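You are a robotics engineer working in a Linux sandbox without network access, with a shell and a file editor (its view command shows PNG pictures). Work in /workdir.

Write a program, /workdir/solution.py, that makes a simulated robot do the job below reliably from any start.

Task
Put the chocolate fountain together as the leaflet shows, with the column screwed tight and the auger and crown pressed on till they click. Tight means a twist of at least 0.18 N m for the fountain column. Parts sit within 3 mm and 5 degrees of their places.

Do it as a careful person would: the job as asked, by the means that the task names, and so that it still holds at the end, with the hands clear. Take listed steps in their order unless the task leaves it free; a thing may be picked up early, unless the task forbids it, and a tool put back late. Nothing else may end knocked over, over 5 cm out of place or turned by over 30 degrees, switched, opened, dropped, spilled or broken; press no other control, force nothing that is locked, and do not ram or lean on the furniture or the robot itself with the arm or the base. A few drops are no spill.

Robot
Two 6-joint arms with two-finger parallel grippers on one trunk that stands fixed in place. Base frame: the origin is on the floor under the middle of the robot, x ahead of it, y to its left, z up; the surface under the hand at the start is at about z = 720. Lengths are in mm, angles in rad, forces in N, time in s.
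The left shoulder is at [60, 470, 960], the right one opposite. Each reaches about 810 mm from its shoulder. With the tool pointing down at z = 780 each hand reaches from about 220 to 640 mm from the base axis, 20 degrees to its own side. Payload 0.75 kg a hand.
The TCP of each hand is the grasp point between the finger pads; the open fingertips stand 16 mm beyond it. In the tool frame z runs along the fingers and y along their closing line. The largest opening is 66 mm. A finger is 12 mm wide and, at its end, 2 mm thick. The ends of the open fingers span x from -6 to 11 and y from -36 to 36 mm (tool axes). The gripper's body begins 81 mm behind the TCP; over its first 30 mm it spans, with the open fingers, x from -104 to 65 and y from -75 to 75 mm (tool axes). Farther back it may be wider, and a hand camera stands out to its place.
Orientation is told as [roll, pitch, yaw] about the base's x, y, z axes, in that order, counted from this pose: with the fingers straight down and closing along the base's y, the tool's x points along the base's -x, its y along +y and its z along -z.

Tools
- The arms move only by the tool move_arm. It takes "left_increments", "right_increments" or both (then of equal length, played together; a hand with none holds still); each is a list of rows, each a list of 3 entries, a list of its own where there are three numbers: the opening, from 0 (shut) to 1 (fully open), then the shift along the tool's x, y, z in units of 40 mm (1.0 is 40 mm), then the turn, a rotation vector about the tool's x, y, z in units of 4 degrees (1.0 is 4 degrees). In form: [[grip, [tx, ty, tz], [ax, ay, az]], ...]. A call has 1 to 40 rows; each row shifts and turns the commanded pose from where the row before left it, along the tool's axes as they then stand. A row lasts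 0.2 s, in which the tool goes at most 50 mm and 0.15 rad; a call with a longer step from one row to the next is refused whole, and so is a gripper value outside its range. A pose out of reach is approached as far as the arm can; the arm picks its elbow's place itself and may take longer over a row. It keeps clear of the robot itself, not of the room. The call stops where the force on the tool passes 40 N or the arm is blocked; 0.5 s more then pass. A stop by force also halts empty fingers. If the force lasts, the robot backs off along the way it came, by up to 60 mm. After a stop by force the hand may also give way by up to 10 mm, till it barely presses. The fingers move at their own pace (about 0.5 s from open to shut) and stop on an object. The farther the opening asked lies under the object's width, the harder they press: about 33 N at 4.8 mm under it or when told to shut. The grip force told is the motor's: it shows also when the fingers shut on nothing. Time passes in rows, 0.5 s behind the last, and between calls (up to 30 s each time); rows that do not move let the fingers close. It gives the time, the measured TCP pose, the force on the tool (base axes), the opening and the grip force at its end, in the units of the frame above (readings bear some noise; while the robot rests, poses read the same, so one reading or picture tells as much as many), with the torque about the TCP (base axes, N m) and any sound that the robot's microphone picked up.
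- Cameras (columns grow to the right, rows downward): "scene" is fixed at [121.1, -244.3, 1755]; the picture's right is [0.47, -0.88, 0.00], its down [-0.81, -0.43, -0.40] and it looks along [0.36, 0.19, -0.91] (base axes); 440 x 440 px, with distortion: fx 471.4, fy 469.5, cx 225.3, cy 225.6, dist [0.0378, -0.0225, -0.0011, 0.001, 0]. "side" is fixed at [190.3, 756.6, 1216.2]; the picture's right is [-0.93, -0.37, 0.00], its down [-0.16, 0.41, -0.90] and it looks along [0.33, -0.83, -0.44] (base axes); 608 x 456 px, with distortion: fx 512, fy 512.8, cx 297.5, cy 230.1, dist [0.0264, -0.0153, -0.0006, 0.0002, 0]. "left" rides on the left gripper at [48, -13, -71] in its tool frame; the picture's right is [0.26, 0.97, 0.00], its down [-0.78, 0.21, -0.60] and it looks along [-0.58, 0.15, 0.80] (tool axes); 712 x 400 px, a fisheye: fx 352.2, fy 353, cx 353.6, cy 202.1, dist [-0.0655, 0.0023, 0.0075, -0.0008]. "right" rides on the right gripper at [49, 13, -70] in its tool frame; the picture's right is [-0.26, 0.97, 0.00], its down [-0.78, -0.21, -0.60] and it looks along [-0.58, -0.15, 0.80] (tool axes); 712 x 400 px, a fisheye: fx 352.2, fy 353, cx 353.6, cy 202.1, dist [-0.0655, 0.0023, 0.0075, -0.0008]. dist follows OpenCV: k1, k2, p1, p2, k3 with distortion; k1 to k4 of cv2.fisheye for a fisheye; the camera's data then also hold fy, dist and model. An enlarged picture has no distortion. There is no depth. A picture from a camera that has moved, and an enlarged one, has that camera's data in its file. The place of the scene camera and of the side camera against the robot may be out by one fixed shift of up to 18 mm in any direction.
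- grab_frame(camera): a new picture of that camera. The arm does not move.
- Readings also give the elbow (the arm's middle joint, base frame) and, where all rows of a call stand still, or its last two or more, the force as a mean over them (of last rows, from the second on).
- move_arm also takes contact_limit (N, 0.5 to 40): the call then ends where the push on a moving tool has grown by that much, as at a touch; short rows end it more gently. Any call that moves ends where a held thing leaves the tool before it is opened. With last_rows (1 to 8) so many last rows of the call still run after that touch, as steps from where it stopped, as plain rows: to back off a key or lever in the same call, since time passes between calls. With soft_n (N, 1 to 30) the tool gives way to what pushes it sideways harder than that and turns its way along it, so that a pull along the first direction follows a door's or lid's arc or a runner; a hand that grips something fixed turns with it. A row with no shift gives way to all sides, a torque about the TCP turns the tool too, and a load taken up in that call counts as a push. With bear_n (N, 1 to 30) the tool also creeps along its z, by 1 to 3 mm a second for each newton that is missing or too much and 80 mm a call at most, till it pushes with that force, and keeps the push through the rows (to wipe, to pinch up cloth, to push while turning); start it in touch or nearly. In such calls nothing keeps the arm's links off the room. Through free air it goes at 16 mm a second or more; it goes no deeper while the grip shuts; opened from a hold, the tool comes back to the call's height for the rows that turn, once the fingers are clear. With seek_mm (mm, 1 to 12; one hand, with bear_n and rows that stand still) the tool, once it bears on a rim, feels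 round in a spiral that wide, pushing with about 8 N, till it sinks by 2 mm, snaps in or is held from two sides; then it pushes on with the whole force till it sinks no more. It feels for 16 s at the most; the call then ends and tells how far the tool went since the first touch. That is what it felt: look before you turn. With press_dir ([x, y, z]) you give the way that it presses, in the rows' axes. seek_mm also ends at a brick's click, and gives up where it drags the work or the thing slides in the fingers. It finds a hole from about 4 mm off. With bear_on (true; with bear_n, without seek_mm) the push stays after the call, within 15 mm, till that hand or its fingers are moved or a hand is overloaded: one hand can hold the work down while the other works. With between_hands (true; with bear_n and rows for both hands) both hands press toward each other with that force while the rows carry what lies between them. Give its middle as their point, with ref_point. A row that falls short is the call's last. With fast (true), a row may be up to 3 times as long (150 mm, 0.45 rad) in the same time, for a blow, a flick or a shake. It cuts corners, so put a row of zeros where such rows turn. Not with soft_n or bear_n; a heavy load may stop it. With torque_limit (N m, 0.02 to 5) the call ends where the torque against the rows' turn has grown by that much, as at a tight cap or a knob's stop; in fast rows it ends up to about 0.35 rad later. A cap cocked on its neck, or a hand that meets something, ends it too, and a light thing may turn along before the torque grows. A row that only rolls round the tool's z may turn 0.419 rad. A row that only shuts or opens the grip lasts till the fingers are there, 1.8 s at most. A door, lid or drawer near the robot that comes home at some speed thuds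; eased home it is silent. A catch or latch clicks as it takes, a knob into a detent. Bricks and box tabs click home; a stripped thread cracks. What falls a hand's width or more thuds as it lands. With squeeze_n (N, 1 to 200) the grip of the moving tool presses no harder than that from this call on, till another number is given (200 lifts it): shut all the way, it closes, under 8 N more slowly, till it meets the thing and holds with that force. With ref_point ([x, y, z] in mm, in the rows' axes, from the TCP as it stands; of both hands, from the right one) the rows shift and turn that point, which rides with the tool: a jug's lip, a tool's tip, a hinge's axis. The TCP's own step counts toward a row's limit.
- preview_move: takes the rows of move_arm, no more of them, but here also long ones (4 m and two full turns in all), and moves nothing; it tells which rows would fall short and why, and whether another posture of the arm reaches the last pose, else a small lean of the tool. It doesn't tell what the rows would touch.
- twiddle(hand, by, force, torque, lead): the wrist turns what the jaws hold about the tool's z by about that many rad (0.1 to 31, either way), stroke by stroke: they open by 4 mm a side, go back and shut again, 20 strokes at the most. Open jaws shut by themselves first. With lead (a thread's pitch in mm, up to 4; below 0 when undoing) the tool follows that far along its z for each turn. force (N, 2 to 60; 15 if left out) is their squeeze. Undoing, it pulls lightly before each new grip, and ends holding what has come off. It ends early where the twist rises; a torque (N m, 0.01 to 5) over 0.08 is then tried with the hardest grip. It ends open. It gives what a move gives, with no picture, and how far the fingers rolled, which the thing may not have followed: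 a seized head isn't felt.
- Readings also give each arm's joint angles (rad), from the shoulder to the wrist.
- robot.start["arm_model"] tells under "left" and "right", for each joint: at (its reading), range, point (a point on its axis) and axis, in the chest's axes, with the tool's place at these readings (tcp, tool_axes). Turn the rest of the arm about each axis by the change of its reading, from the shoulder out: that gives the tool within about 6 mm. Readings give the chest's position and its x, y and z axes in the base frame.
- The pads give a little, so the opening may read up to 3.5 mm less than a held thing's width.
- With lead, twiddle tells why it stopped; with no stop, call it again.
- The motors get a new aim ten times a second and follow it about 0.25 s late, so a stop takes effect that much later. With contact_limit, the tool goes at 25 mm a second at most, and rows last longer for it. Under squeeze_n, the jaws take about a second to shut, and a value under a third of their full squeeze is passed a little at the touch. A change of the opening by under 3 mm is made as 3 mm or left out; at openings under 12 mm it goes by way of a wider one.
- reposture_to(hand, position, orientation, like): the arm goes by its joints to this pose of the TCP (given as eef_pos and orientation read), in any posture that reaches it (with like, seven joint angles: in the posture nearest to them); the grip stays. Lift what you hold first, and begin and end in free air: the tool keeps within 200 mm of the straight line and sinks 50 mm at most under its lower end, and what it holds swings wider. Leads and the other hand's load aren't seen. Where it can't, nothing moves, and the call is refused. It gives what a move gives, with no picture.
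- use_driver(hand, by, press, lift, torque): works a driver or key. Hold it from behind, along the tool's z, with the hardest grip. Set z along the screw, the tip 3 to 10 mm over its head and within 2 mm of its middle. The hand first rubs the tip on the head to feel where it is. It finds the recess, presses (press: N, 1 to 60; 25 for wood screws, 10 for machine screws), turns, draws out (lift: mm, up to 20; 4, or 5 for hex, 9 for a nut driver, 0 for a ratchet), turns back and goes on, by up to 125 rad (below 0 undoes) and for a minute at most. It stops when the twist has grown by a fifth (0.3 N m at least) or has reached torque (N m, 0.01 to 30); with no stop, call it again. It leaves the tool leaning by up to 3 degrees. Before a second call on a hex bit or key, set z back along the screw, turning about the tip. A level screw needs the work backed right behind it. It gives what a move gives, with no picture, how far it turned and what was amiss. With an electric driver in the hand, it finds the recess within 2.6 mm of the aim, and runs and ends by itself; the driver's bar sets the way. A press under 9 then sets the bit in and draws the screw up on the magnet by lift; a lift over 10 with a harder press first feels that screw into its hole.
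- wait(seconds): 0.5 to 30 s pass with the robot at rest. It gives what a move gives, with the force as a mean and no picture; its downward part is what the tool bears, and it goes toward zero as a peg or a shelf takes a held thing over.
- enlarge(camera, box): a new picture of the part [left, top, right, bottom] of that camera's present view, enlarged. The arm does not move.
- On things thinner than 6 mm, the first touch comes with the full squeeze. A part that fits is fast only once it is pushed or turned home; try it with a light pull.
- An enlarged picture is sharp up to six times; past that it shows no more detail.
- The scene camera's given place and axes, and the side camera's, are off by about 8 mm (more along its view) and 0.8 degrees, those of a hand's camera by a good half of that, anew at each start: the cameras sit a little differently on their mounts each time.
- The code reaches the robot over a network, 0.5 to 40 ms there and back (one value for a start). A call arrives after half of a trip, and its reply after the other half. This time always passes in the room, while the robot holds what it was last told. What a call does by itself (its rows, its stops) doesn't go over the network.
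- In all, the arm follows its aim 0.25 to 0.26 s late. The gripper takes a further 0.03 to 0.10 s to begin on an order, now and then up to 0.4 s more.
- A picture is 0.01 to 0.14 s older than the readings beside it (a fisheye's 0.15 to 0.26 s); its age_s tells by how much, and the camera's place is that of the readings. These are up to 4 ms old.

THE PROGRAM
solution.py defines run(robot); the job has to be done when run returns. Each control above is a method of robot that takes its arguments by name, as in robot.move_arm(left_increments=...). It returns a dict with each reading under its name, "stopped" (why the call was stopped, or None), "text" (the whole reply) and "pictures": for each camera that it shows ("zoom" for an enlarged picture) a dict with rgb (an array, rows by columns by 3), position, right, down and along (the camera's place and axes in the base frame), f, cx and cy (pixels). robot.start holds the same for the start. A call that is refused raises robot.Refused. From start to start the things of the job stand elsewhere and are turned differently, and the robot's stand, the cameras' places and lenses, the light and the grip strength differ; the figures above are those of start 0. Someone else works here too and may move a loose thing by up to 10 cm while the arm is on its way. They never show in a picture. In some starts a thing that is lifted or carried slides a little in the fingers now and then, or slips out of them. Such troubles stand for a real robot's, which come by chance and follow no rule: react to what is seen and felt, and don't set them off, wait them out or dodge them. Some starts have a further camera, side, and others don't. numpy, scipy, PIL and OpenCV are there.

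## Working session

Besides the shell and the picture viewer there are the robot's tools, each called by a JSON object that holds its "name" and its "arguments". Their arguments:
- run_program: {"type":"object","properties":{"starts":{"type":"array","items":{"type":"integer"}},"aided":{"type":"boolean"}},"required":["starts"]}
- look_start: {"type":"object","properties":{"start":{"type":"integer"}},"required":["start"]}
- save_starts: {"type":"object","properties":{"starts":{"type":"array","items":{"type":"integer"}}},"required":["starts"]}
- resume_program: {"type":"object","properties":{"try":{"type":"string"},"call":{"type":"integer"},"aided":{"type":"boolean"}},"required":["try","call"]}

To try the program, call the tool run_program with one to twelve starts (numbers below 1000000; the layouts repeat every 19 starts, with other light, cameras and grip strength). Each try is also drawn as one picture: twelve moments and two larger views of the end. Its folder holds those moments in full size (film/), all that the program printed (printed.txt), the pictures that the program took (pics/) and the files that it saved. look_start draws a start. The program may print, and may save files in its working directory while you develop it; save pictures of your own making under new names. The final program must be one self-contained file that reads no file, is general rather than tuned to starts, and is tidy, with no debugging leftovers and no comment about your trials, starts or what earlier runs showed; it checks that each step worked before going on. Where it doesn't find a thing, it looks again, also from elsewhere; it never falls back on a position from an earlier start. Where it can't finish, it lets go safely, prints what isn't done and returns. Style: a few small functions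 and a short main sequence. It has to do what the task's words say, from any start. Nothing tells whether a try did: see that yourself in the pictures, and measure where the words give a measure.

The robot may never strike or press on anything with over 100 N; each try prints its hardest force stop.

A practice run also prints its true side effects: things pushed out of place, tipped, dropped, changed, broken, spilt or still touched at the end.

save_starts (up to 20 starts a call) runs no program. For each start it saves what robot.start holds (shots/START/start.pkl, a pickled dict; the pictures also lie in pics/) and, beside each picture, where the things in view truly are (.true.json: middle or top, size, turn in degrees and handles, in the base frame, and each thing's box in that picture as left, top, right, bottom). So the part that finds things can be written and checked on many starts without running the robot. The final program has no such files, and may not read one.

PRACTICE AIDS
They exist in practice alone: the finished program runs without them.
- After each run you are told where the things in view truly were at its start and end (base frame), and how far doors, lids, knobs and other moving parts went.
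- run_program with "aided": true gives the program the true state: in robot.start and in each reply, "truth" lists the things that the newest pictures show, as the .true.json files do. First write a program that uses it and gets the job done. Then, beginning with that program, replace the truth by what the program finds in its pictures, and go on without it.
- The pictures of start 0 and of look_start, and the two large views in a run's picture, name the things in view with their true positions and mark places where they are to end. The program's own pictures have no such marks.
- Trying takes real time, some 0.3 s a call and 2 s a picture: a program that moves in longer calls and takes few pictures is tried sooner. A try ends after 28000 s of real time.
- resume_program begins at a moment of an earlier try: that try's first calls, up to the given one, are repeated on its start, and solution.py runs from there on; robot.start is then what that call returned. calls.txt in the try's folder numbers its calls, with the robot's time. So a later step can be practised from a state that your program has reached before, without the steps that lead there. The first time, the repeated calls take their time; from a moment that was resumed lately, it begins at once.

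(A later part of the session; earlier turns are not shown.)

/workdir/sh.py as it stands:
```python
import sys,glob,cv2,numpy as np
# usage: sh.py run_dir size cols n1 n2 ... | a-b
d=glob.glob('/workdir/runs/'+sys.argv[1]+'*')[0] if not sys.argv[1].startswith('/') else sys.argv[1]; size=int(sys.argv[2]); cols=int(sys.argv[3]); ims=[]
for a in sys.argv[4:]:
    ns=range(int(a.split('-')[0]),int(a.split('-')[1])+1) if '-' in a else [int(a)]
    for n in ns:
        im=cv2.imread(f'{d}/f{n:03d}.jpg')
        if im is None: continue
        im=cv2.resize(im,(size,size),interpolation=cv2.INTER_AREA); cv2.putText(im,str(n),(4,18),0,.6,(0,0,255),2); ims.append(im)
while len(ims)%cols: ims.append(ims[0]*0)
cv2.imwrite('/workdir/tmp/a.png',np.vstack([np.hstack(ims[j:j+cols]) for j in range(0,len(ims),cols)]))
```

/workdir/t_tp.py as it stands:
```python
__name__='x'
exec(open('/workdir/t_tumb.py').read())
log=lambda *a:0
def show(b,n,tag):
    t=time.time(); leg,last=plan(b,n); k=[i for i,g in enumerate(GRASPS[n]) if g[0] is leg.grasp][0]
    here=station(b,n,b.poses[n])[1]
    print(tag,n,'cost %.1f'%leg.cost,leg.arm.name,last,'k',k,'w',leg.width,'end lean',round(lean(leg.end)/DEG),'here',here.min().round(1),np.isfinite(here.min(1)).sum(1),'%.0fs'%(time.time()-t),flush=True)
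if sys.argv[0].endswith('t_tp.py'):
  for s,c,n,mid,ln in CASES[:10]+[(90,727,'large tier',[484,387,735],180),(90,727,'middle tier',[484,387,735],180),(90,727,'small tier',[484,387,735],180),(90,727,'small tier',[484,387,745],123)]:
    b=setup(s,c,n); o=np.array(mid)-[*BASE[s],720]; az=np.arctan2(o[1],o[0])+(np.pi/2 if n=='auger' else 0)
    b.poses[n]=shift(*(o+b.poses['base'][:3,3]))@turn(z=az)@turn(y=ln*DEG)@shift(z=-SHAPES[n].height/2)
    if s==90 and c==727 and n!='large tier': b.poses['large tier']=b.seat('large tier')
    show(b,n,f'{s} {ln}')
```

{"name": "run_program", "arguments": {"starts": [88,90,91,93,94,95,96,97,98,99], "aided": true}}

```text
start 88: the program ran to its end; ended at 1748 s after 1286 calls; force stops 0; side effects: none; picture: runs/030_start88/film.png
truly, at the start (base frame, mm): fountain base middle [530.0, -178.0, 765.0], turned -101.0 degrees; fountain basin middle [354.0, -396.0, 738.0], turned 144.0 degrees; large fountain tier middle [337.0, -30.0, 735.0], turned -105.0 degrees; middle fountain tier middle [608.0, -3.0, 735.0], turned 71.0 degrees; small fountain tier middle [521.0, 227.0, 735.0], turned 81.0 degrees; fountain auger middle [560.0, -340.0, 790.0], turned 69.0 degrees; fountain column middle [673.0, -230.0, 742.0], turned 57.0 degrees; fountain crown middle [478.0, -13.0, 732.0], turned 98.0 degrees; drying peg middle [560.0, -340.0, 733.0], turned 69.0 degrees
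truly, at the end (base frame, mm): fountain base middle [530.0, -177.0, 765.0], turned -102.0 degrees; fountain basin middle [529.0, -178.0, 798.0], turned 151.0 degrees; large fountain tier middle [529.0, -177.0, 833.0], turned 166.0 degrees; middle fountain tier middle [529.0, -178.0, 861.0], turned -13.0 degrees; small fountain tier middle [530.0, -177.0, 887.0], turned -162.0 degrees; fountain auger middle [530.0, -177.0, 852.0], turned 94.0 degrees; fountain column middle [530.0, -177.0, 850.0], turned 148.0 degrees; fountain crown middle [530.0, -177.0, 919.0], turned 50.0 degrees
put_on: the basin is not where it was
put_on: INJECTED auger [ 10. -16.  71.]
put_on: INJECTED column [-25. -55. 144.]
The column is tight, at 0.47 N m.
put_on: INJECTED large tier [-31.  32. 128.]
put_on: INJECTED middle tier [ 3. 22. 93.]
put_on: INJECTED small tier [-11.  63.  69.]
put_on: INJECTED crown [-1. 19. 34.]
The fountain is assembled.

start 90: the program ran to its end; ended at 2022 s after 1334 calls; force stops 0; side effects: fountain large was dropped, not set down; fountain column was dropped, not set down; picture: runs/030_start90/film.png
truly, at the start (base frame, mm): fountain base middle [476.0, 88.0, 765.0], turned -105.0 degrees; fountain basin middle [407.0, -153.0, 738.0], turned 63.0 degrees; large fountain tier middle [405.0, 356.0, 735.0], turned 87.0 degrees; middle fountain tier middle [600.0, 503.0, 735.0], turned 1.0 degrees; small fountain tier middle [651.0, 168.0, 735.0], turned 155.0 degrees; fountain auger middle [566.0, -76.0, 790.0], turned 98.0 degrees; fountain column middle [649.0, -103.0, 742.0], turned 88.0 degrees; fountain crown middle [539.0, 285.0, 732.0], turned 35.0 degrees; drying peg middle [566.0, -76.0, 733.0], turned 98.0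 degrees
truly, at the end (base frame, mm): fountain base middle [477.0, 87.0, 765.0], turned -105.0 degrees; fountain basin middle [477.0, 87.0, 798.0], turned 35.0 degrees; large fountain tier middle [363.0, 483.0, 735.0], turned 47.0 degrees; middle fountain tier middle [600.0, 503.0, 735.0], turned 1.0 degrees; small fountain tier middle [651.0, 168.0, 735.0], turned 155.0 degrees; fountain auger middle [477.0, 87.0, 852.0], turned 150.0 degrees; fountain column middle [477.0, 87.0, 850.0], turned 102.0 degrees; fountain crown middle [540.0, 283.0, 732.0], turned 35.0 degrees; wide stock bag middle [384.0, 740.0, 760.0], turned 88.0 degrees
put_on: the basin is not where it was
put_on: INJECTED column [-35. -45. 145.]
The column is tight, at 0.51 N m.
put_on: INJECTED large tier [ -3.  57. 126.]
put_on: the large tier has not got to its seat
put_on: the large tier has not got to its seat
put_on: the large tier has not got to its seat
put_on: the large tier has not got to its seat
put_on: late
put_on: late
look_for: late
look_for: late
look_for: late
look_for: late
look_for: late
look_for: late
look_for: late
Not done: large tier, middle tier, small tier, crown, the last look at the fountain

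start 91: the program ran to its end; ended at 2134 s after 2010 calls; force stops 1, the hardest at 42 N; side effects: fountain middle on the floor; fountain large was dropped, not set down; fountain column was dropped, not set down; picture: runs/030_start91/film.png
truly, at the start (base frame, mm): fountain base middle [548.0, 33.0, 765.0], turned 128.0 degrees; fountain basin middle [353.0, -174.0, 738.0], turned 77.0 degrees; large fountain tier middle [308.0, 52.0, 735.0], turned -19.0 degrees; middle fountain tier middle [374.0, 216.0, 735.0], turned 34.0 degrees; small fountain tier middle [604.0, 198.0, 735.0], turned -26.0 degrees; fountain auger middle [471.0, -274.0, 790.0], turned 88.0 degrees; fountain column middle [586.0, -241.0, 742.0], turned -104.0 degrees; fountain crown middle [513.0, 453.0, 732.0], turned -75.0 degrees; drying peg middle [471.0, -274.0, 733.0], turned 88.0 degrees
truly, at the end (base frame, mm): fountain base middle [546.0, 33.0, 765.0], turned 125.0 degrees; fountain basin middle [546.0, 33.0, 798.0], turned -28.0 degrees; large fountain tier middle [545.0, 33.0, 833.0], turned -149.0 degrees; middle fountain tier middle [518.0, 63.0, 15.0], turned -64.0 degrees; small fountain tier middle [604.0, 198.0, 735.0], turned -26.0 degrees; fountain auger middle [546.0, 33.0, 852.0], turned 6.0 degrees; fountain column middle [546.0, 33.0, 850.0], turned -82.0 degrees; fountain crown middle [513.0, 453.0, 732.0], turned -75.0 degrees
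put_on: INJECTED column [  1. -30. 144.]
put_on: the column is not seen in the hand
The column is tight, at 0.49 N m.
put_on: INJECTED large tier [-38.   1. 139.]
put_on: the large tier is not where it was
put_on: INJECTED middle tier [-58.  36. 107.]
put_on: the middle tier is not where it was
put_on: stopped in row 19 (left hand): the force on the tool passed its limit at 42 N (the readings are from after the stop); the commanded pose is now the measured one
put_on: the middle tier is not where it was
put_on: the middle tier is not where it was
put_on: the middle tier is not where it was
put_on: the middle tier is not where it was
look_for: late
look_for: late
look_for: late
look_for: late
look_for: late
look_for: late
look_for: late
Not done: middle tier, small tier, crown, the last look at the fountain

start 93: the program ran to its end; ended at 1422 s after 969 calls; force stops 0; side effects: none; picture: runs/030_start93/film.png
truly, at the start (base frame, mm): fountain base middle [544.0, -47.0, 765.0], turned 175.0 degrees; fountain basin middle [369.0, -359.0, 738.0], turned 15.0 degrees; large fountain tier middle [363.0, 41.0, 735.0], turned 103.0 degrees; middle fountain tier middle [619.0, 116.0, 735.0], turned -13.0 degrees; small fountain tier middle [463.0, 237.0, 735.0], turned -157.0 degrees; fountain auger middle [690.0, -316.0, 790.0], turned 95.0 degrees; fountain column middle [587.0, -208.0, 742.0], turned -24.0 degrees; fountain crown middle [364.0, 237.0, 732.0], turned 179.0 degrees
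truly, at the end (base frame, mm): fountain base middle [552.0, -71.0, 765.0], turned 149.0 degrees; fountain basin middle [552.0, -72.0, 798.0], turned -15.0 degrees; large fountain tier middle [552.0, -71.0, 833.0], turned 75.0 degrees; middle fountain tier middle [488.0, 177.0, 750.0], turned 153.0 degrees; small fountain tier middle [462.0, 241.0, 735.0], turned -158.0 degrees; fountain auger middle [552.0, -71.0, 852.0], turned 96.0 degrees; fountain column middle [552.0, -71.0, 850.0], turned -128.0 degrees; fountain crown middle [364.0, 237.0, 732.0], turned 179.0 degrees; tub lid middle [326.0, 743.0, 774.0], turned 130.0 degrees; food tub middle [326.0, 743.0, 746.0], turned 130.0 degrees; green tea sachet middle [365.0, 659.0, 723.0], turned 113.0 degrees
put_on: no grasp suits the column
put_on: no grasp suits the column
The column is tight, at 0.31 N m.
put_on: INJECTED large tier [-51.  42. 122.]
put_on: INJECTED middle tier [ 24.  40. 117.]
put_on: the middle tier is not where it was
put_on: the middle tier is not where it was
put_on: the middle tier is not where it was
put_on: the middle tier is not where it was
put_on: the middle tier is not where it was
put_on: the middle tier is not where it was
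Not done: middle tier, small tier, crown

start 94: the program ran to its end; ended at 1308 s after 967 calls; force stops 0; side effects: none; picture: runs/030_start94/film.png
truly, at the start (base frame, mm): fountain base middle [533.0, -233.0, 765.0], turned -87.0 degrees; fountain basin middle [456.0, -508.0, 738.0], turned 31.0 degrees; large fountain tier middle [380.0, -53.0, 735.0], turned -29.0 degrees; middle fountain tier middle [567.0, -25.0, 735.0], turned 28.0 degrees; small fountain tier middle [512.0, 128.0, 735.0], turned 144.0 degrees; fountain auger middle [661.0, -496.0, 790.0], turned 102.0 degrees; fountain column middle [661.0, -263.0, 742.0], turned -103.0 degrees; fountain crown middle [347.0, 126.0, 732.0], turned 46.0 degrees; wide stock bag middle [404.0, 340.0, 760.0], turned 89.0 degrees; drying peg middle [661.0, -496.0, 733.0], turned 102.0 degrees
truly, at the end (base frame, mm): fountain base middle [532.0, -234.0, 765.0], turned -87.0 degrees; fountain basin middle [533.0, -233.0, 798.0], turned 1.0 degrees; large fountain tier middle [532.0, -235.0, 833.0], turned -67.0 degrees; middle fountain tier middle [532.0, -234.0, 861.0], turned 90.0 degrees; small fountain tier middle [532.0, -234.0, 887.0], turned 146.0 degrees; fountain auger middle [532.0, -234.0, 852.0], turned 132.0 degrees; fountain column middle [532.0, -234.0, 850.0], turned -98.0 degrees; fountain crown middle [532.0, -234.0, 919.0], turned -47.0 degrees; tub lid middle [340.0, 582.0, 774.0], turned 131.0 degrees; food tub middle [340.0, 582.0, 746.0], turned 131.0 degrees
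The column is tight, at 0.59 N m.
put_on: INJECTED large tier [-16.  34. 123.]
put_on: INJECTED middle tier [18. 47. 93.]
put_on: INJECTED small tier [-12.  47.  72.]
put_on: INJECTED crown [-5. 46. 37.]
The fountain is assembled.

start 95: the program ran to its end; ended at 1532 s after 1081 calls; force stops 0; side effects: none; picture: runs/030_start95/film.png
truly, at the start (base frame, mm): fountain base middle [584.0, -121.0, 765.0], turned -145.0 degrees; fountain basin middle [406.0, -358.0, 738.0], turned -167.0 degrees; large fountain tier middle [365.0, -18.0, 735.0], turned 71.0 degrees; middle fountain tier middle [527.0, 70.0, 735.0], turned 89.0 degrees; small fountain tier middle [547.0, 238.0, 735.0], turned -99.0 degrees; fountain auger middle [569.0, -385.0, 790.0], turned 109.0 degrees; fountain column middle [381.0, -203.0, 742.0], turned -178.0 degrees; fountain crown middle [388.0, 295.0, 732.0], turned -71.0 degrees; drying peg middle [569.0, -385.0, 733.0], turned 109.0 degrees; wide stock bag middle [446.0, 479.0, 760.0], turned 83.0 degrees
truly, at the end (base frame, mm): fountain base middle [583.0, -124.0, 765.0], turned -148.0 degrees; fountain basin middle [583.0, -123.0, 798.0], turned 167.0 degrees; large fountain tier middle [584.0, -124.0, 833.0], turned 16.0 degrees; middle fountain tier middle [584.0, -124.0, 861.0], turned 52.0 degrees; small fountain tier middle [583.0, -125.0, 887.0], turned -133.0 degrees; fountain auger middle [583.0, -124.0, 852.0], turned 100.0 degrees; fountain column middle [583.0, -124.0, 850.0], turned -113.0 degrees; fountain crown middle [583.0, -124.0, 919.0], turned -9.0 degrees; tub lid middle [410.0, 726.0, 774.0], turned 124.0 degrees; food tub middle [410.0, 726.0, 746.0], turned 124.0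 degrees
The column is tight, at 0.36 N m.
put_on: the fingers missed their hold
put_on: INJECTED small tier [-14.  18.  68.]
put_on: INJECTED crown [-13.  20.  34.]
put_on: the fingers missed their hold
The fountain is assembled.

start 96: the program ran to its end; ended at 1561 s after 1301 calls; force stops 0; side effects: fountain middle on the floor; picture: runs/030_start96/film.png
truly, at the start (base frame, mm): fountain base middle [301.0, -310.0, 765.0], turned -104.0 degrees; fountain basin middle [321.0, -519.0, 738.0], turned -176.0 degrees; large fountain tier middle [447.0, -18.0, 735.0], turned 76.0 degrees; middle fountain tier middle [493.0, -223.0, 735.0], turned -102.0 degrees; small fountain tier middle [571.0, 109.0, 735.0], turned -119.0 degrees; fountain auger middle [574.0, -553.0, 790.0], turned 96.0 degrees; fountain column middle [498.0, -376.0, 742.0], turned 15.0 degrees; fountain crown middle [328.0, -129.0, 732.0], turned -45.0 degrees; drying peg middle [574.0, -553.0, 733.0], turned 96.0 degrees; wide stock bag middle [480.0, 352.0, 760.0], turned 75.0 degrees
truly, at the end (base frame, mm): 
put_on: INJECTED auger [ 59. -14.  39.]
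put_on: stopped in row 6 (right hand): the held thing left the tool; the commanded pose is now the measured one
put_on: the fingers missed their hold
put_on: no grasp suits the auger
put_on: INJECTED column [ 33. -61. 154.]
The column is tight, at 0.34 N m.
put_on: INJECTED large tier [ 13.  15. 124.]
put_on: INJECTED middle tier [63. 34. 92.]
put_on: not found: middle tier
put_on: late
put_on: late
put_on: late
put_on: late
put_on: late
look_for: late
look_for: late
look_for: late
look_for: late
look_for: late
look_for: late
look_for: late
Not done: middle tier, small tier, crown, the last look at the fountain

start 97: the program ran to its end; ended at 2048 s after 2046 calls; force stops 0; side effects: none; picture: runs/030_start97/film.png
truly, at the start (base frame, mm): fountain base middle [368.0, 52.0, 765.0], turned 1.0 degrees; fountain basin middle [454.0, -361.0, 738.0], turned 96.0 degrees; large fountain tier middle [391.0, -176.0, 735.0], turned 124.0 degrees; middle fountain tier middle [584.0, 5.0, 735.0], turned 45.0 degrees; small fountain tier middle [585.0, 144.0, 735.0], turned 129.0 degrees; fountain auger middle [658.0, -440.0, 790.0], turned 97.0 degrees; fountain column middle [566.0, -197.0, 742.0], turned -149.0 degrees; fountain crown middle [389.0, 231.0, 732.0], turned 142.0 degrees
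truly, at the end (base frame, mm): fountain base middle [368.0, 52.0, 765.0], turned 1.0 degrees; fountain basin middle [368.0, 53.0, 798.0], turned -163.0 degrees; large fountain tier middle [391.0, -176.0, 735.0], turned 124.0 degrees; middle fountain tier middle [584.0, 5.0, 735.0], turned 45.0 degrees; small fountain tier middle [585.0, 144.0, 735.0], turned 129.0 degrees; fountain auger middle [412.0, 28.0, 840.0], turned 151.0 degrees; fountain column middle [566.0, -197.0, 742.0], turned -149.0 degrees; fountain crown middle [389.0, 231.0, 732.0], turned 142.0 degrees; tub lid middle [331.0, 697.0, 774.0], turned 131.0 degrees; food tub middle [331.0, 697.0, 746.0], turned 131.0 degrees; green tea sachet middle [371.0, 613.0, 723.0], turned 115.0 degrees
put_on: INJECTED auger [ 44. -26.  60.]
put_on: no grasp suits the auger
put_on: the auger is not where it was
put_on: the auger is not where it was
put_on: the auger is not where it was
put_on: the auger is not where it was
put_on: late
look_for: late
look_for: late
look_for: late
look_for: late
look_for: late
look_for: late
look_for: late
Not done: auger, column, screwing the column tight, large tier, middle tier, small tier, crown, the last look at the fountain

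start 98: the program ran to its end; ended at 1345 s after 1011 calls; force stops 0; side effects: none; picture: runs/030_start98/film.png
truly, at the start (base frame, mm): fountain base middle [507.0, 192.0, 765.0], turned -103.0 degrees; fountain basin middle [368.0, 4.0, 738.0], turned -125.0 degrees; large fountain tier middle [359.0, 280.0, 735.0], turned 172.0 degrees; middle fountain tier middle [580.0, 399.0, 735.0], turned -32.0 degrees; small fountain tier middle [639.0, 166.0, 735.0], turned 75.0 degrees; fountain auger middle [571.0, -144.0, 790.0], turned 96.0 degrees; fountain column middle [421.0, -176.0, 742.0], turned -110.0 degrees; fountain crown middle [463.0, 515.0, 732.0], turned 93.0 degrees; drying peg middle [571.0, -144.0, 733.0], turned 96.0 degrees
truly, at the end (base frame, mm): fountain base middle [507.0, 192.0, 765.0], turned -103.0 degrees; fountain basin middle [508.0, 192.0, 798.0], turned -152.0 degrees; large fountain tier middle [507.0, 193.0, 833.0], turned -158.0 degrees; middle fountain tier middle [507.0, 191.0, 861.0], turned -163.0 degrees; small fountain tier middle [507.0, 191.0, 887.0], turned 97.0 degrees; fountain auger middle [507.0, 192.0, 852.0], turned 162.0 degrees; fountain column middle [507.0, 192.0, 850.0], turned -148.0 degrees; fountain crown middle [507.0, 192.0, 919.0], turned 117.0 degrees
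The column is tight, at 0.57 N m.
put_on: INJECTED middle tier [15. 18. 94.]
put_on: INJECTED small tier [-3. 21. 73.]
put_on: INJECTED crown [12. 24. 32.]
The fountain is assembled.

start 99: the program ran to its end; ended at 1571 s after 1157 calls; force stops 0; side effects: fountain large was dropped, not set down; fountain column was dropped, not set down; picture: runs/030_start99/film.png
truly, at the start (base frame, mm): fountain base middle [677.0, -141.0, 765.0], turned 43.0 degrees; fountain basin middle [525.0, -414.0, 738.0], turned -25.0 degrees; large fountain tier middle [405.0, -46.0, 735.0], turned -153.0 degrees; middle fountain tier middle [563.0, 30.0, 735.0], turned 90.0 degrees; small fountain tier middle [547.0, 189.0, 735.0], turned -2.0 degrees; fountain auger middle [741.0, -439.0, 790.0], turned 82.0 degrees; fountain column middle [500.0, -227.0, 742.0], turned 31.0 degrees; fountain crown middle [377.0, 134.0, 732.0], turned 132.0 degrees
truly, at the end (base frame, mm): 
put_on: INJECTED auger [ 10. -20.  71.]
put_on: INJECTED column [-42. -66. 140.]
The column is tight, at 0.53 N m.
put_on: INJECTED large tier [-14.  14. 179.]
put_on: INJECTED middle tier [-31.  59.  90.]
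put_on: INJECTED small tier [-17.  19. 103.]
put_on: no grasp suits the small tier
put_on: no grasp suits the small tier
put_on: no grasp suits the small tier
put_on: no grasp suits the small tier
put_on: no grasp suits the small tier
put_on: no grasp suits the small tier
Not done: small tier, crown
```

```bash
cd /workdir
./lg 030_start93 "CHECKPOINT auger" 900 | grep -E "FROM|PLAN|MISHAP|held|SCREW|left|stroke|sunk" | cut -c1-140 | head -44; echo; ./lg 030_start95 "CHECKPOINT column" 2000 | grep -B4 "missed" | cut -c1-130
```

```text
[219 311s] FROM column [571. -207. 727.] 95 ([587,-208,742],96,-24)
[219 311s] PLAN column right inf True tilt 40 w 30
[219 311s] MISHAP reach_for no grasp suits the column
[235 324s] FROM column [571. -207. 726.] 95 ([587,-208,742],96,-24)
[235 324s] PLAN column right inf True tilt 40 w 30
[235 324s] MISHAP reach_for no grasp suits the column
[251 337s] FROM column [571. -207. 732.] 95 ([587,-208,742],96,-24)
[251 337s] PLAN column right 3.34 False tilt 81 w 48
[262 382s] held column [-5.9 -0.5 -1. -0.7 -0.2 0.1] 45.9 25.1
[275 399s] sunk column [1.8 1. -0.3]
[294 410s] FROM column [393. -289. 738.] 96 ([410,-291,742],96,128)
[294 410s] PLAN column right 0.61 True tilt 50 w 42
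[305 440s] held column [-0.8 -0. -0.6 0.2 -0.6 0.] 40.9 24.7
[321 461s] sunk column [0.2 0.1 -0.5]
[380 504s] sunk column [0.7 0.6 -0.5]
[393 519s] SCREW right 1.38 tilt 40 108
[402 537s] left 5.8 (856,91,([544,-48,765],0,174))
[413 554s] stroke False 18 17 15 10 13 n 5 sd0.03 o 35.0
[422 568s] left 4.8 (855,342,([544,-48,765],0,174))
[433 584s] stroke False 21 19 9 7 15 n 5 sd0.05 o 35.0
[442 598s] left 3.8 (854,232,([544,-48,765],0,174))
[453 615s] stroke False 15 7 10 12 14 n 5 sd0.03 o 35.0
[462 629s] left 3.0 (853,124,([545,-49,765],0,173))
[473 646s] stroke False 11 13 8 13 16 n 5 sd0.03 o 35.0
[482 660s] left 1.9 (852,14,([545,-50,765],0,172))
[493 677s] stroke False 19 14 2 7 14 n 5 sd0.06 o 35.3
[502 691s] left 1.3 (851,263,([545,-50,765],0,172))
[541 732s] stroke False 7 12 11 13 20 18 12 18 17 10 18 11 18 15 n 33 sd0.05 o 35.3
[550 745s] left 0.4 (851,160,([547,-54,765],0,168))
[600 796s] stroke False 15 20 37 1 18 19 14 16 22 19 16 14 15 13 n 44 sd0.06 o 35.3
[609 810s] left 2.1 (851,240,([549,-61,765],0,159))
[620 826s] stroke False 13 18 11 13 11 n 5 sd0.03 o 35.0
[629 841s] left 0.1 (850,134,([549,-62,765],0,158))
[658 871s] stroke True 25 17 18 16 18 18 12 16 17 17 22 35 49 44 n 23 sd0.09 o 34.7
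[667 884s] left 0 (850,83,([552,-70,765],0,151))
[675 896s] stroke True 42 46 n 2 sd0.02 o 35.3
[683 904s] FROM large tier [348. 44. 736.] 0 ([363,41,735],0,103)
[683 904s] PLAN large tier right 0.85 True tilt 25 w 51
[694 926s] held large tier [-0.2 -0.1 0.7 -0. -0.4 -0.3] 49.0 24.9
[697 934s] MISHAP carry INJECTED large tier [-51. 42. 122.]
[714 947s] FROM large tier [370. 64. 735.] 180 ([386,61,735],180,68)
[714 947s] PLAN large tier right 7.61 False tilt 123 w 3
[725 986s] held large tier [1.4 -2. 8.7 7.9 -2.4 -0.3] 2.2 25.1
[739 1007s] sunk large tier [0.8 1.8 -0.2]

[711 935s] survey lost []
[711 935s] FROM small tier [540. 258. 736.] 0 ([547,238,735],0,-99)
[711 935s] PLAN small tier left 2.06 False tilt 0 w 39
[714 957s] fit 173 small m=0.98 z=0.1 [0.1 0.3 0.2 -0. -0.1 -0.]
[719 966s] MISHAP grip the fingers missed their hold
--
[981 1364s] survey lost []
[981 1364s] FROM crown [445. 352. 742.] 67 ([452,332,742],67,-25)
[981 1364s] PLAN crown left 2.57 False tilt 33 w 50.8
[984 1388s] fit 264 crown m=0.96 z=0.1 [-0.1 -0. 0.6 -0. 0. 0.1]
[989 1396s] MISHAP grip the fingers missed their hold
```

```bash
cd /workdir && ./lg 030_start90 "INJECTED large" 900 | grep -E "FROM|PLAN|MISHAP|held|sunk|fit.* large m=0.[5-9]" | cut -c1-120 | head -24
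```

```text
[592 829s] MISHAP carry INJECTED large tier [-3. 57. 126.]
[609 842s] fit 188 large m=0.94 z=1.0 [-3.2 -1.5 -1.7 0.2 -0.3 -0.]
[609 842s] FROM large tier [469. 348. 734.] 180 ([474,144,959],3,7)
[609 842s] PLAN large tier left 6.52 False tilt 123 w 3
[612 863s] fit 189 large m=0.97 z=0.2 [-0.4 -0.4 1.5 -0.2 0.2 0.]
[620 876s] fit 190 large m=0.95 z=2.9 [0.3 -0.5 0.2 8.3 0. 0.7]
[620 876s] fit 191 large m=0.95 z=2.4 [1.4 -0.6 0.2 8.3 0.1 -0.3]
[620 876s] fit 192 large m=0.98 z=1.1 [2.3 -0.8 0.2 8.3 0.2 -1.2]
[620 876s] held large tier [0.8 -1. 9.7 8.5 -1.1 0.2] 2.8 22.9
[624 888s] fit 193 large m=0.99 z=0.0 [0. 0. -0. -0. -0.1 -0.]
[624 888s] fit 194 large m=0.99 z=0.0 [0.1 0. -0. -0. -0. 0.]
[624 888s] fit 195 large m=0.99 z=0.0 [0.1 -0. -0.1 0. 0. 0.1]
[634 897s] sunk large tier [0.9 -2.6 -0.7]
[650 908s] fit 206 large m=0.98 z=0.5 [-1.8 -0.9 -1.1 0.2 -0.2 -0.]
[650 908s] FROM large tier [401. 514. 734.] 180 ([418,509,735],180,-49)
[650 908s] PLAN large tier left 6.59 False tilt 123 w 3
[653 929s] fit 207 large m=0.98 z=0.3 [-0.5 0.2 1.6 -0.1 0.2 0.]
[661 940s] fit 208 large m=0.94 z=3.4 [0.7 0.8 1.7 -8.8 -0.4 -1.4]
[661 940s] fit 209 large m=0.96 z=2.8 [3.2 1.8 1.6 -8.7 -0.2 1.3]
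[661 940s] fit 210 large m=0.98 z=1.6 [5. 2.6 1.4 -8.7 -0.1 3.2]
[661 940s] held large tier [1.1 1.6 8.9 -8.4 -3.1 0.4] 2.5 22.9
[665 952s] fit 211 large m=0.97 z=0.1 [0. -0. -0.1 0.1 -0. 0.]
[665 952s] fit 212 large m=0.97 z=0.1 [-0. -0. -0.1 0.1 -0. 0.]
[665 952s] fit 213 large m=0.97 z=0.0 [-0. -0. -0.1 0.1 -0. -0.]
```

```bash
cd /workdir && ./lg 030_start95 "719 966s" 20 | grep FROM; ./lg 030_start93 "INJECTED middle" 200 | grep -E "FROM|PLAN|MISHAP|TUMB|middle m=0.[4-9]" | head -12 | cut -c1-120; ./lg 030_start91 "INJECTED middle" 2000 | grep -E "FROM|PLAN|MISHAP|TUMB|[0-9] middle m=0.[5-9]" | head -24| cut -c1-120; python3 sh.py 030_start90 380 4 192 195 206 213
```

```text
[731 978s] FROM small tier [444. 261. 735.] 0 ([451,241,735],0,-102)
[849 1141s] MISHAP carry INJECTED middle tier [24. 40. 117.]
[862 1157s] fit 264 middle m=0.48 z=1.8 [-0.3 -6. -1.9 -0.5 0.5 -0.]
[865 1157s] fit 267 middle m=0.97 z=0.9 [0.6 -3.3 -0.7 0.2 -0. -0.]
[865 1157s] FROM middle tier [553. 77. 735.] 180 ([568,75,735],180,18)
[865 1157s] PLAN middle tier left 7.08 False tilt 125 w 3
[868 1185s] fit 268 middle m=0.97 z=0.1 [0.3 -0.1 0.4 -0.3 -0. 0.]
[876 1196s] fit 269 middle m=0.99 z=1.0 [0.4 1. 0.6 2. 0.9 0.7]
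[876 1196s] fit 270 middle m=0.98 z=0.7 [1.2 1.1 0.6 2. 0.9 -0.3]
[876 1196s] fit 271 middle m=0.99 z=0.3 [1.6 1.1 0.6 2. 0.9 -0.8]
[880 1209s] fit 272 middle m=0.98 z=0.1 [0.1 0.1 0. -0. 0. 0.1]
[880 1209s] fit 273 middle m=0.98 z=0.0 [0.1 0.1 0. -0. 0. 0.1]
[880 1209s] fit 274 middle m=0.98 z=0.0 [0. 0.2 0. -0. 0. 0.1]
[865 1179s] MISHAP carry INJECTED middle tier [-58. 36. 107.]
[884 1200s] TUMBLES middle tier
[1091 1356s] fit 368 middle m=0.72 z=3.9 [-7.1 0.4 -6.5 -13.4 4.2 0.]
[1092 1363s] FROM middle tier [565. 765. 729.] 166 ([518,63,15],180,-64)
[1092 1363s] PLAN middle tier left 7.13 False tilt 125 w 3
[1095 1381s] MISHAP reach_for the middle tier is not where it was
[1111 1393s] TUMBLES middle tier
[1210 1455s] fit 455 middle m=0.71 z=1.2 [-1.1 -1. 7.6 0.6 1.7 -0.8]
[1248 1487s] fit 471 middle m=0.50 z=2.6 [5.6 -2. -1.2 -8.5 2.9 -0.1]
[1267 1502s] fit 479 middle m=0.52 z=0.3 [-0.6 -0.7 -0.1 0.6 0.7 -0.4]
[1305 1537s] fit 495 middle m=0.74 z=0.7 [2.7 -0.5 -1.5 -0.1 0.5 -0.2]
[1319 1547s] fit 502 middle m=0.69 z=3.6 [5.3 -0.2 -4.3 -13.5 4.7 0.]
[1320 1554s] FROM middle tier [568. 765. 728.] 166 ([518,63,15],180,-64)
[1320 1554s] PLAN middle tier left 7.23 False tilt 121 w 3
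[1321 1570s] MISHAP reach_for stopped in row 19 (left hand): the force on the tool passed its limit at 42 N (the reading
[1337 1582s] TUMBLES middle tier
[1436 1643s] fit 588 middle m=0.70 z=0.5 [-1.4 -0.4 1.5 1.3 0.4 -0.4]
[1474 1675s] fit 604 middle m=0.65 z=2.3 [3.3 -2.9 -0.7 -7.9 3. -0.1]
[1490 1695s] FROM middle tier [571. 762. 727.] 157 ([518,63,15],180,-64)
[1490 1695s] PLAN middle tier left 6.79 False tilt 125 w 3
[1493 1712s] MISHAP reach_for the middle tier is not where it was
[1509 1724s] TUMBLES middle tier
[1608 1782s] fit 698 middle m=0.78 z=2.2 [0.4 -1. 9. 7.2 0.3 -2.1]
[1646 1813s] fit 714 middle m=0.68 z=0.2 [0.9 0. 0.5 0.2 -0. -0.]
```

View /workdir/tmp/a.png

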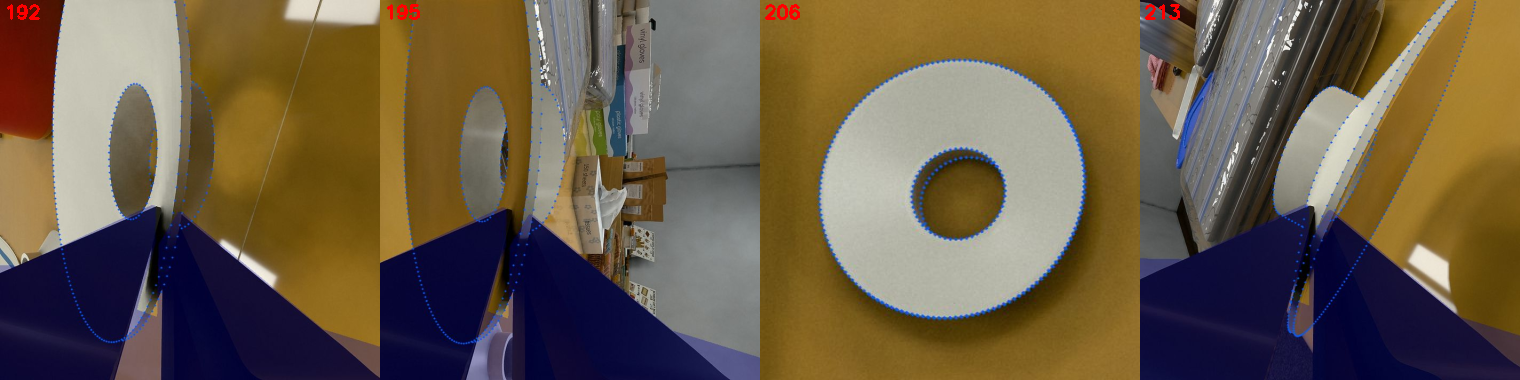

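```bash
cd /workdir && ./lg 030_start93 "880 1209s" 200 | grep -E "FROM|PLAN|MISHAP|TUMB|sunk|[0-9] middle m=" | head -22 | cut -c1-120; ls runs/030_start90/film; python3 - <<'E'
import cv2,numpy as np
ims=[cv2.resize(cv2.imread(f'/workdir/runs/030_start{s}/f{n}.jpg'),(300,300),interpolation=cv2.INTER_AREA) for s,n in ((91,368),(91,455),(91,495),(91,698),(93,276))]
cv2.imwrite('/workdir/tmp/a.png',np.hstack(ims))
E
```

```text
[880 1209s] fit 272 middle m=0.98 z=0.1 [0.1 0.1 0. -0. 0. 0.1]
[880 1209s] fit 273 middle m=0.98 z=0.0 [0.1 0.1 0. -0. 0. 0.1]
[880 1209s] fit 274 middle m=0.98 z=0.0 [0. 0.2 0. -0. 0. 0.1]
[895 1222s] sunk middle tier [6.4 -1.2 -0.3]
[901 1233s] fit 276 middle m=0.00 z=0.0 [0. 0. 0. 0. 0. 0.]
[905 1233s] fit 279 middle m=0.00 z=0.0 [0. 0. 0. 0. 0. 0.]
[906 1233s] fit 280 middle m=0.31 z=0.7 [-0.2 1.3 -0.2 1.1 -0.1 0.]
[907 1233s] fit 281 middle m=0.34 z=1.9 [-0.8 3.5 -0.1 2.6 -1.1 -0.]
[908 1233s] fit 282 middle m=0.33 z=2.2 [-2.8 7.7 0.1 -1. -0.5 -0.]
[909 1233s] fit 283 middle m=0.10 z=0.8 [0.8 0. -0. -0.7 1.1 0.]
[910 1233s] fit 284 middle m=0.76 z=3.2 [0.7 2.9 -9.2 10. -4.3 0.]
[910 1233s] FROM middle tier [473. 185. 726.] 169 ([488,177,750],19,153)
[910 1233s] PLAN middle tier left 7.03 False tilt 121 w 3
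[913 1260s] fit 285 middle m=0.37 z=3.0 [-1.5 1.3 -5.1 8.2 8.9 3.8]
[913 1260s] MISHAP reach_for the middle tier is not where it was
[917 1268s] fit 287 middle m=0.81 z=0.8 [0.2 1.2 -2.7 1.8 -1.3 -0.1]
[920 1268s] FROM middle tier [473. 187. 724.] 167 ([488,177,750],19,153)
[920 1268s] PLAN middle tier left 7.12 False tilt 121 w 3
[923 1291s] fit 290 middle m=0.40 z=2.9 [-1.1 -1.7 -3.6 5.8 10. 4.7]
[923 1291s] MISHAP reach_for the middle tier is not where it was
[927 1298s] fit 292 middle m=0.81 z=0.1 [0.1 0. 0.1 0.4 -0.2 0.]
[930 1298s] FROM middle tier [473. 187. 724.] 166 ([488,177,750],19,153)
00_0s.png
01_55s.png
02_111s.png
03_177s.png
04_273s.png
05_449s.png
06_691s.png
07_908s.png
08_1130s.png
09_1329s.png
10_1654s.png
11_2022s.png
```

View /workdir/tmp/a.png

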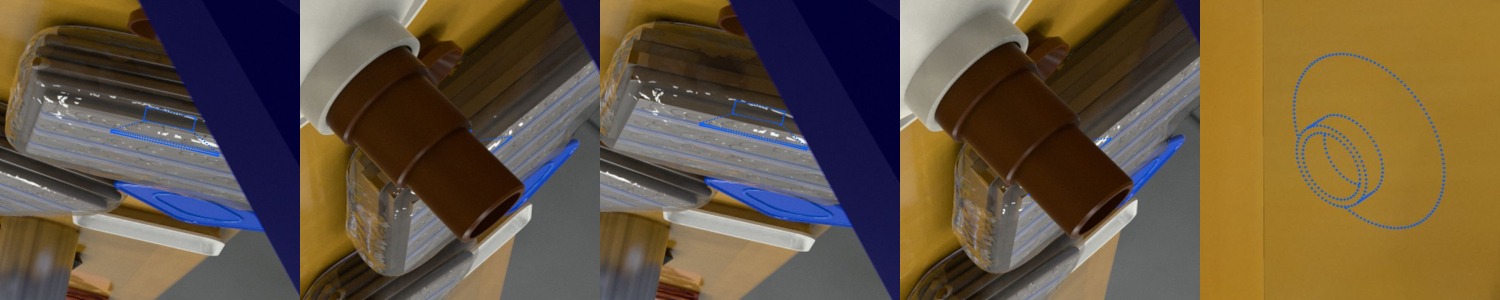

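```bash
cd /workdir && wc -l src/*.py && cat mkf mkd
```

```text
     1 src/blob.py
    54 src/dbg.py
    49 src/dbg2.py
    19 src/dbg3.py
    22 src/dbg4.py
    26 src/dbg5.py
    31 src/e1.py
    34 src/e10.py
    20 src/e11.py
    37 src/e2.py
    15 src/e3.py
    25 src/e4.py
    16 src/e5.py
    12 src/e6.py
    57 src/e7.py
    49 src/e8.py
    28 src/e9.py
    66 src/kin0.py
   246 src/p1_geometry.py
   238 src/p2_vision.py
   261 src/p3_arm.py
   344 src/p4_bench.py
   151 src/p5_plan.py
   189 src/p6_handle.py
   126 src/p7_main.py
  2116 total
#!/bin/bash
cd /workdir; ./mkd; python3 -c "s=open('solution.py').read().rstrip()+'\n'; open('solution.py','w').write(s)"; python3 -m py_compile solution.py; wc -l solution.py; md5sum solution.py
./mk p1_geometry p2_vision p3_arm p4_bench p5_plan p6_handle p7_main "$@"
```

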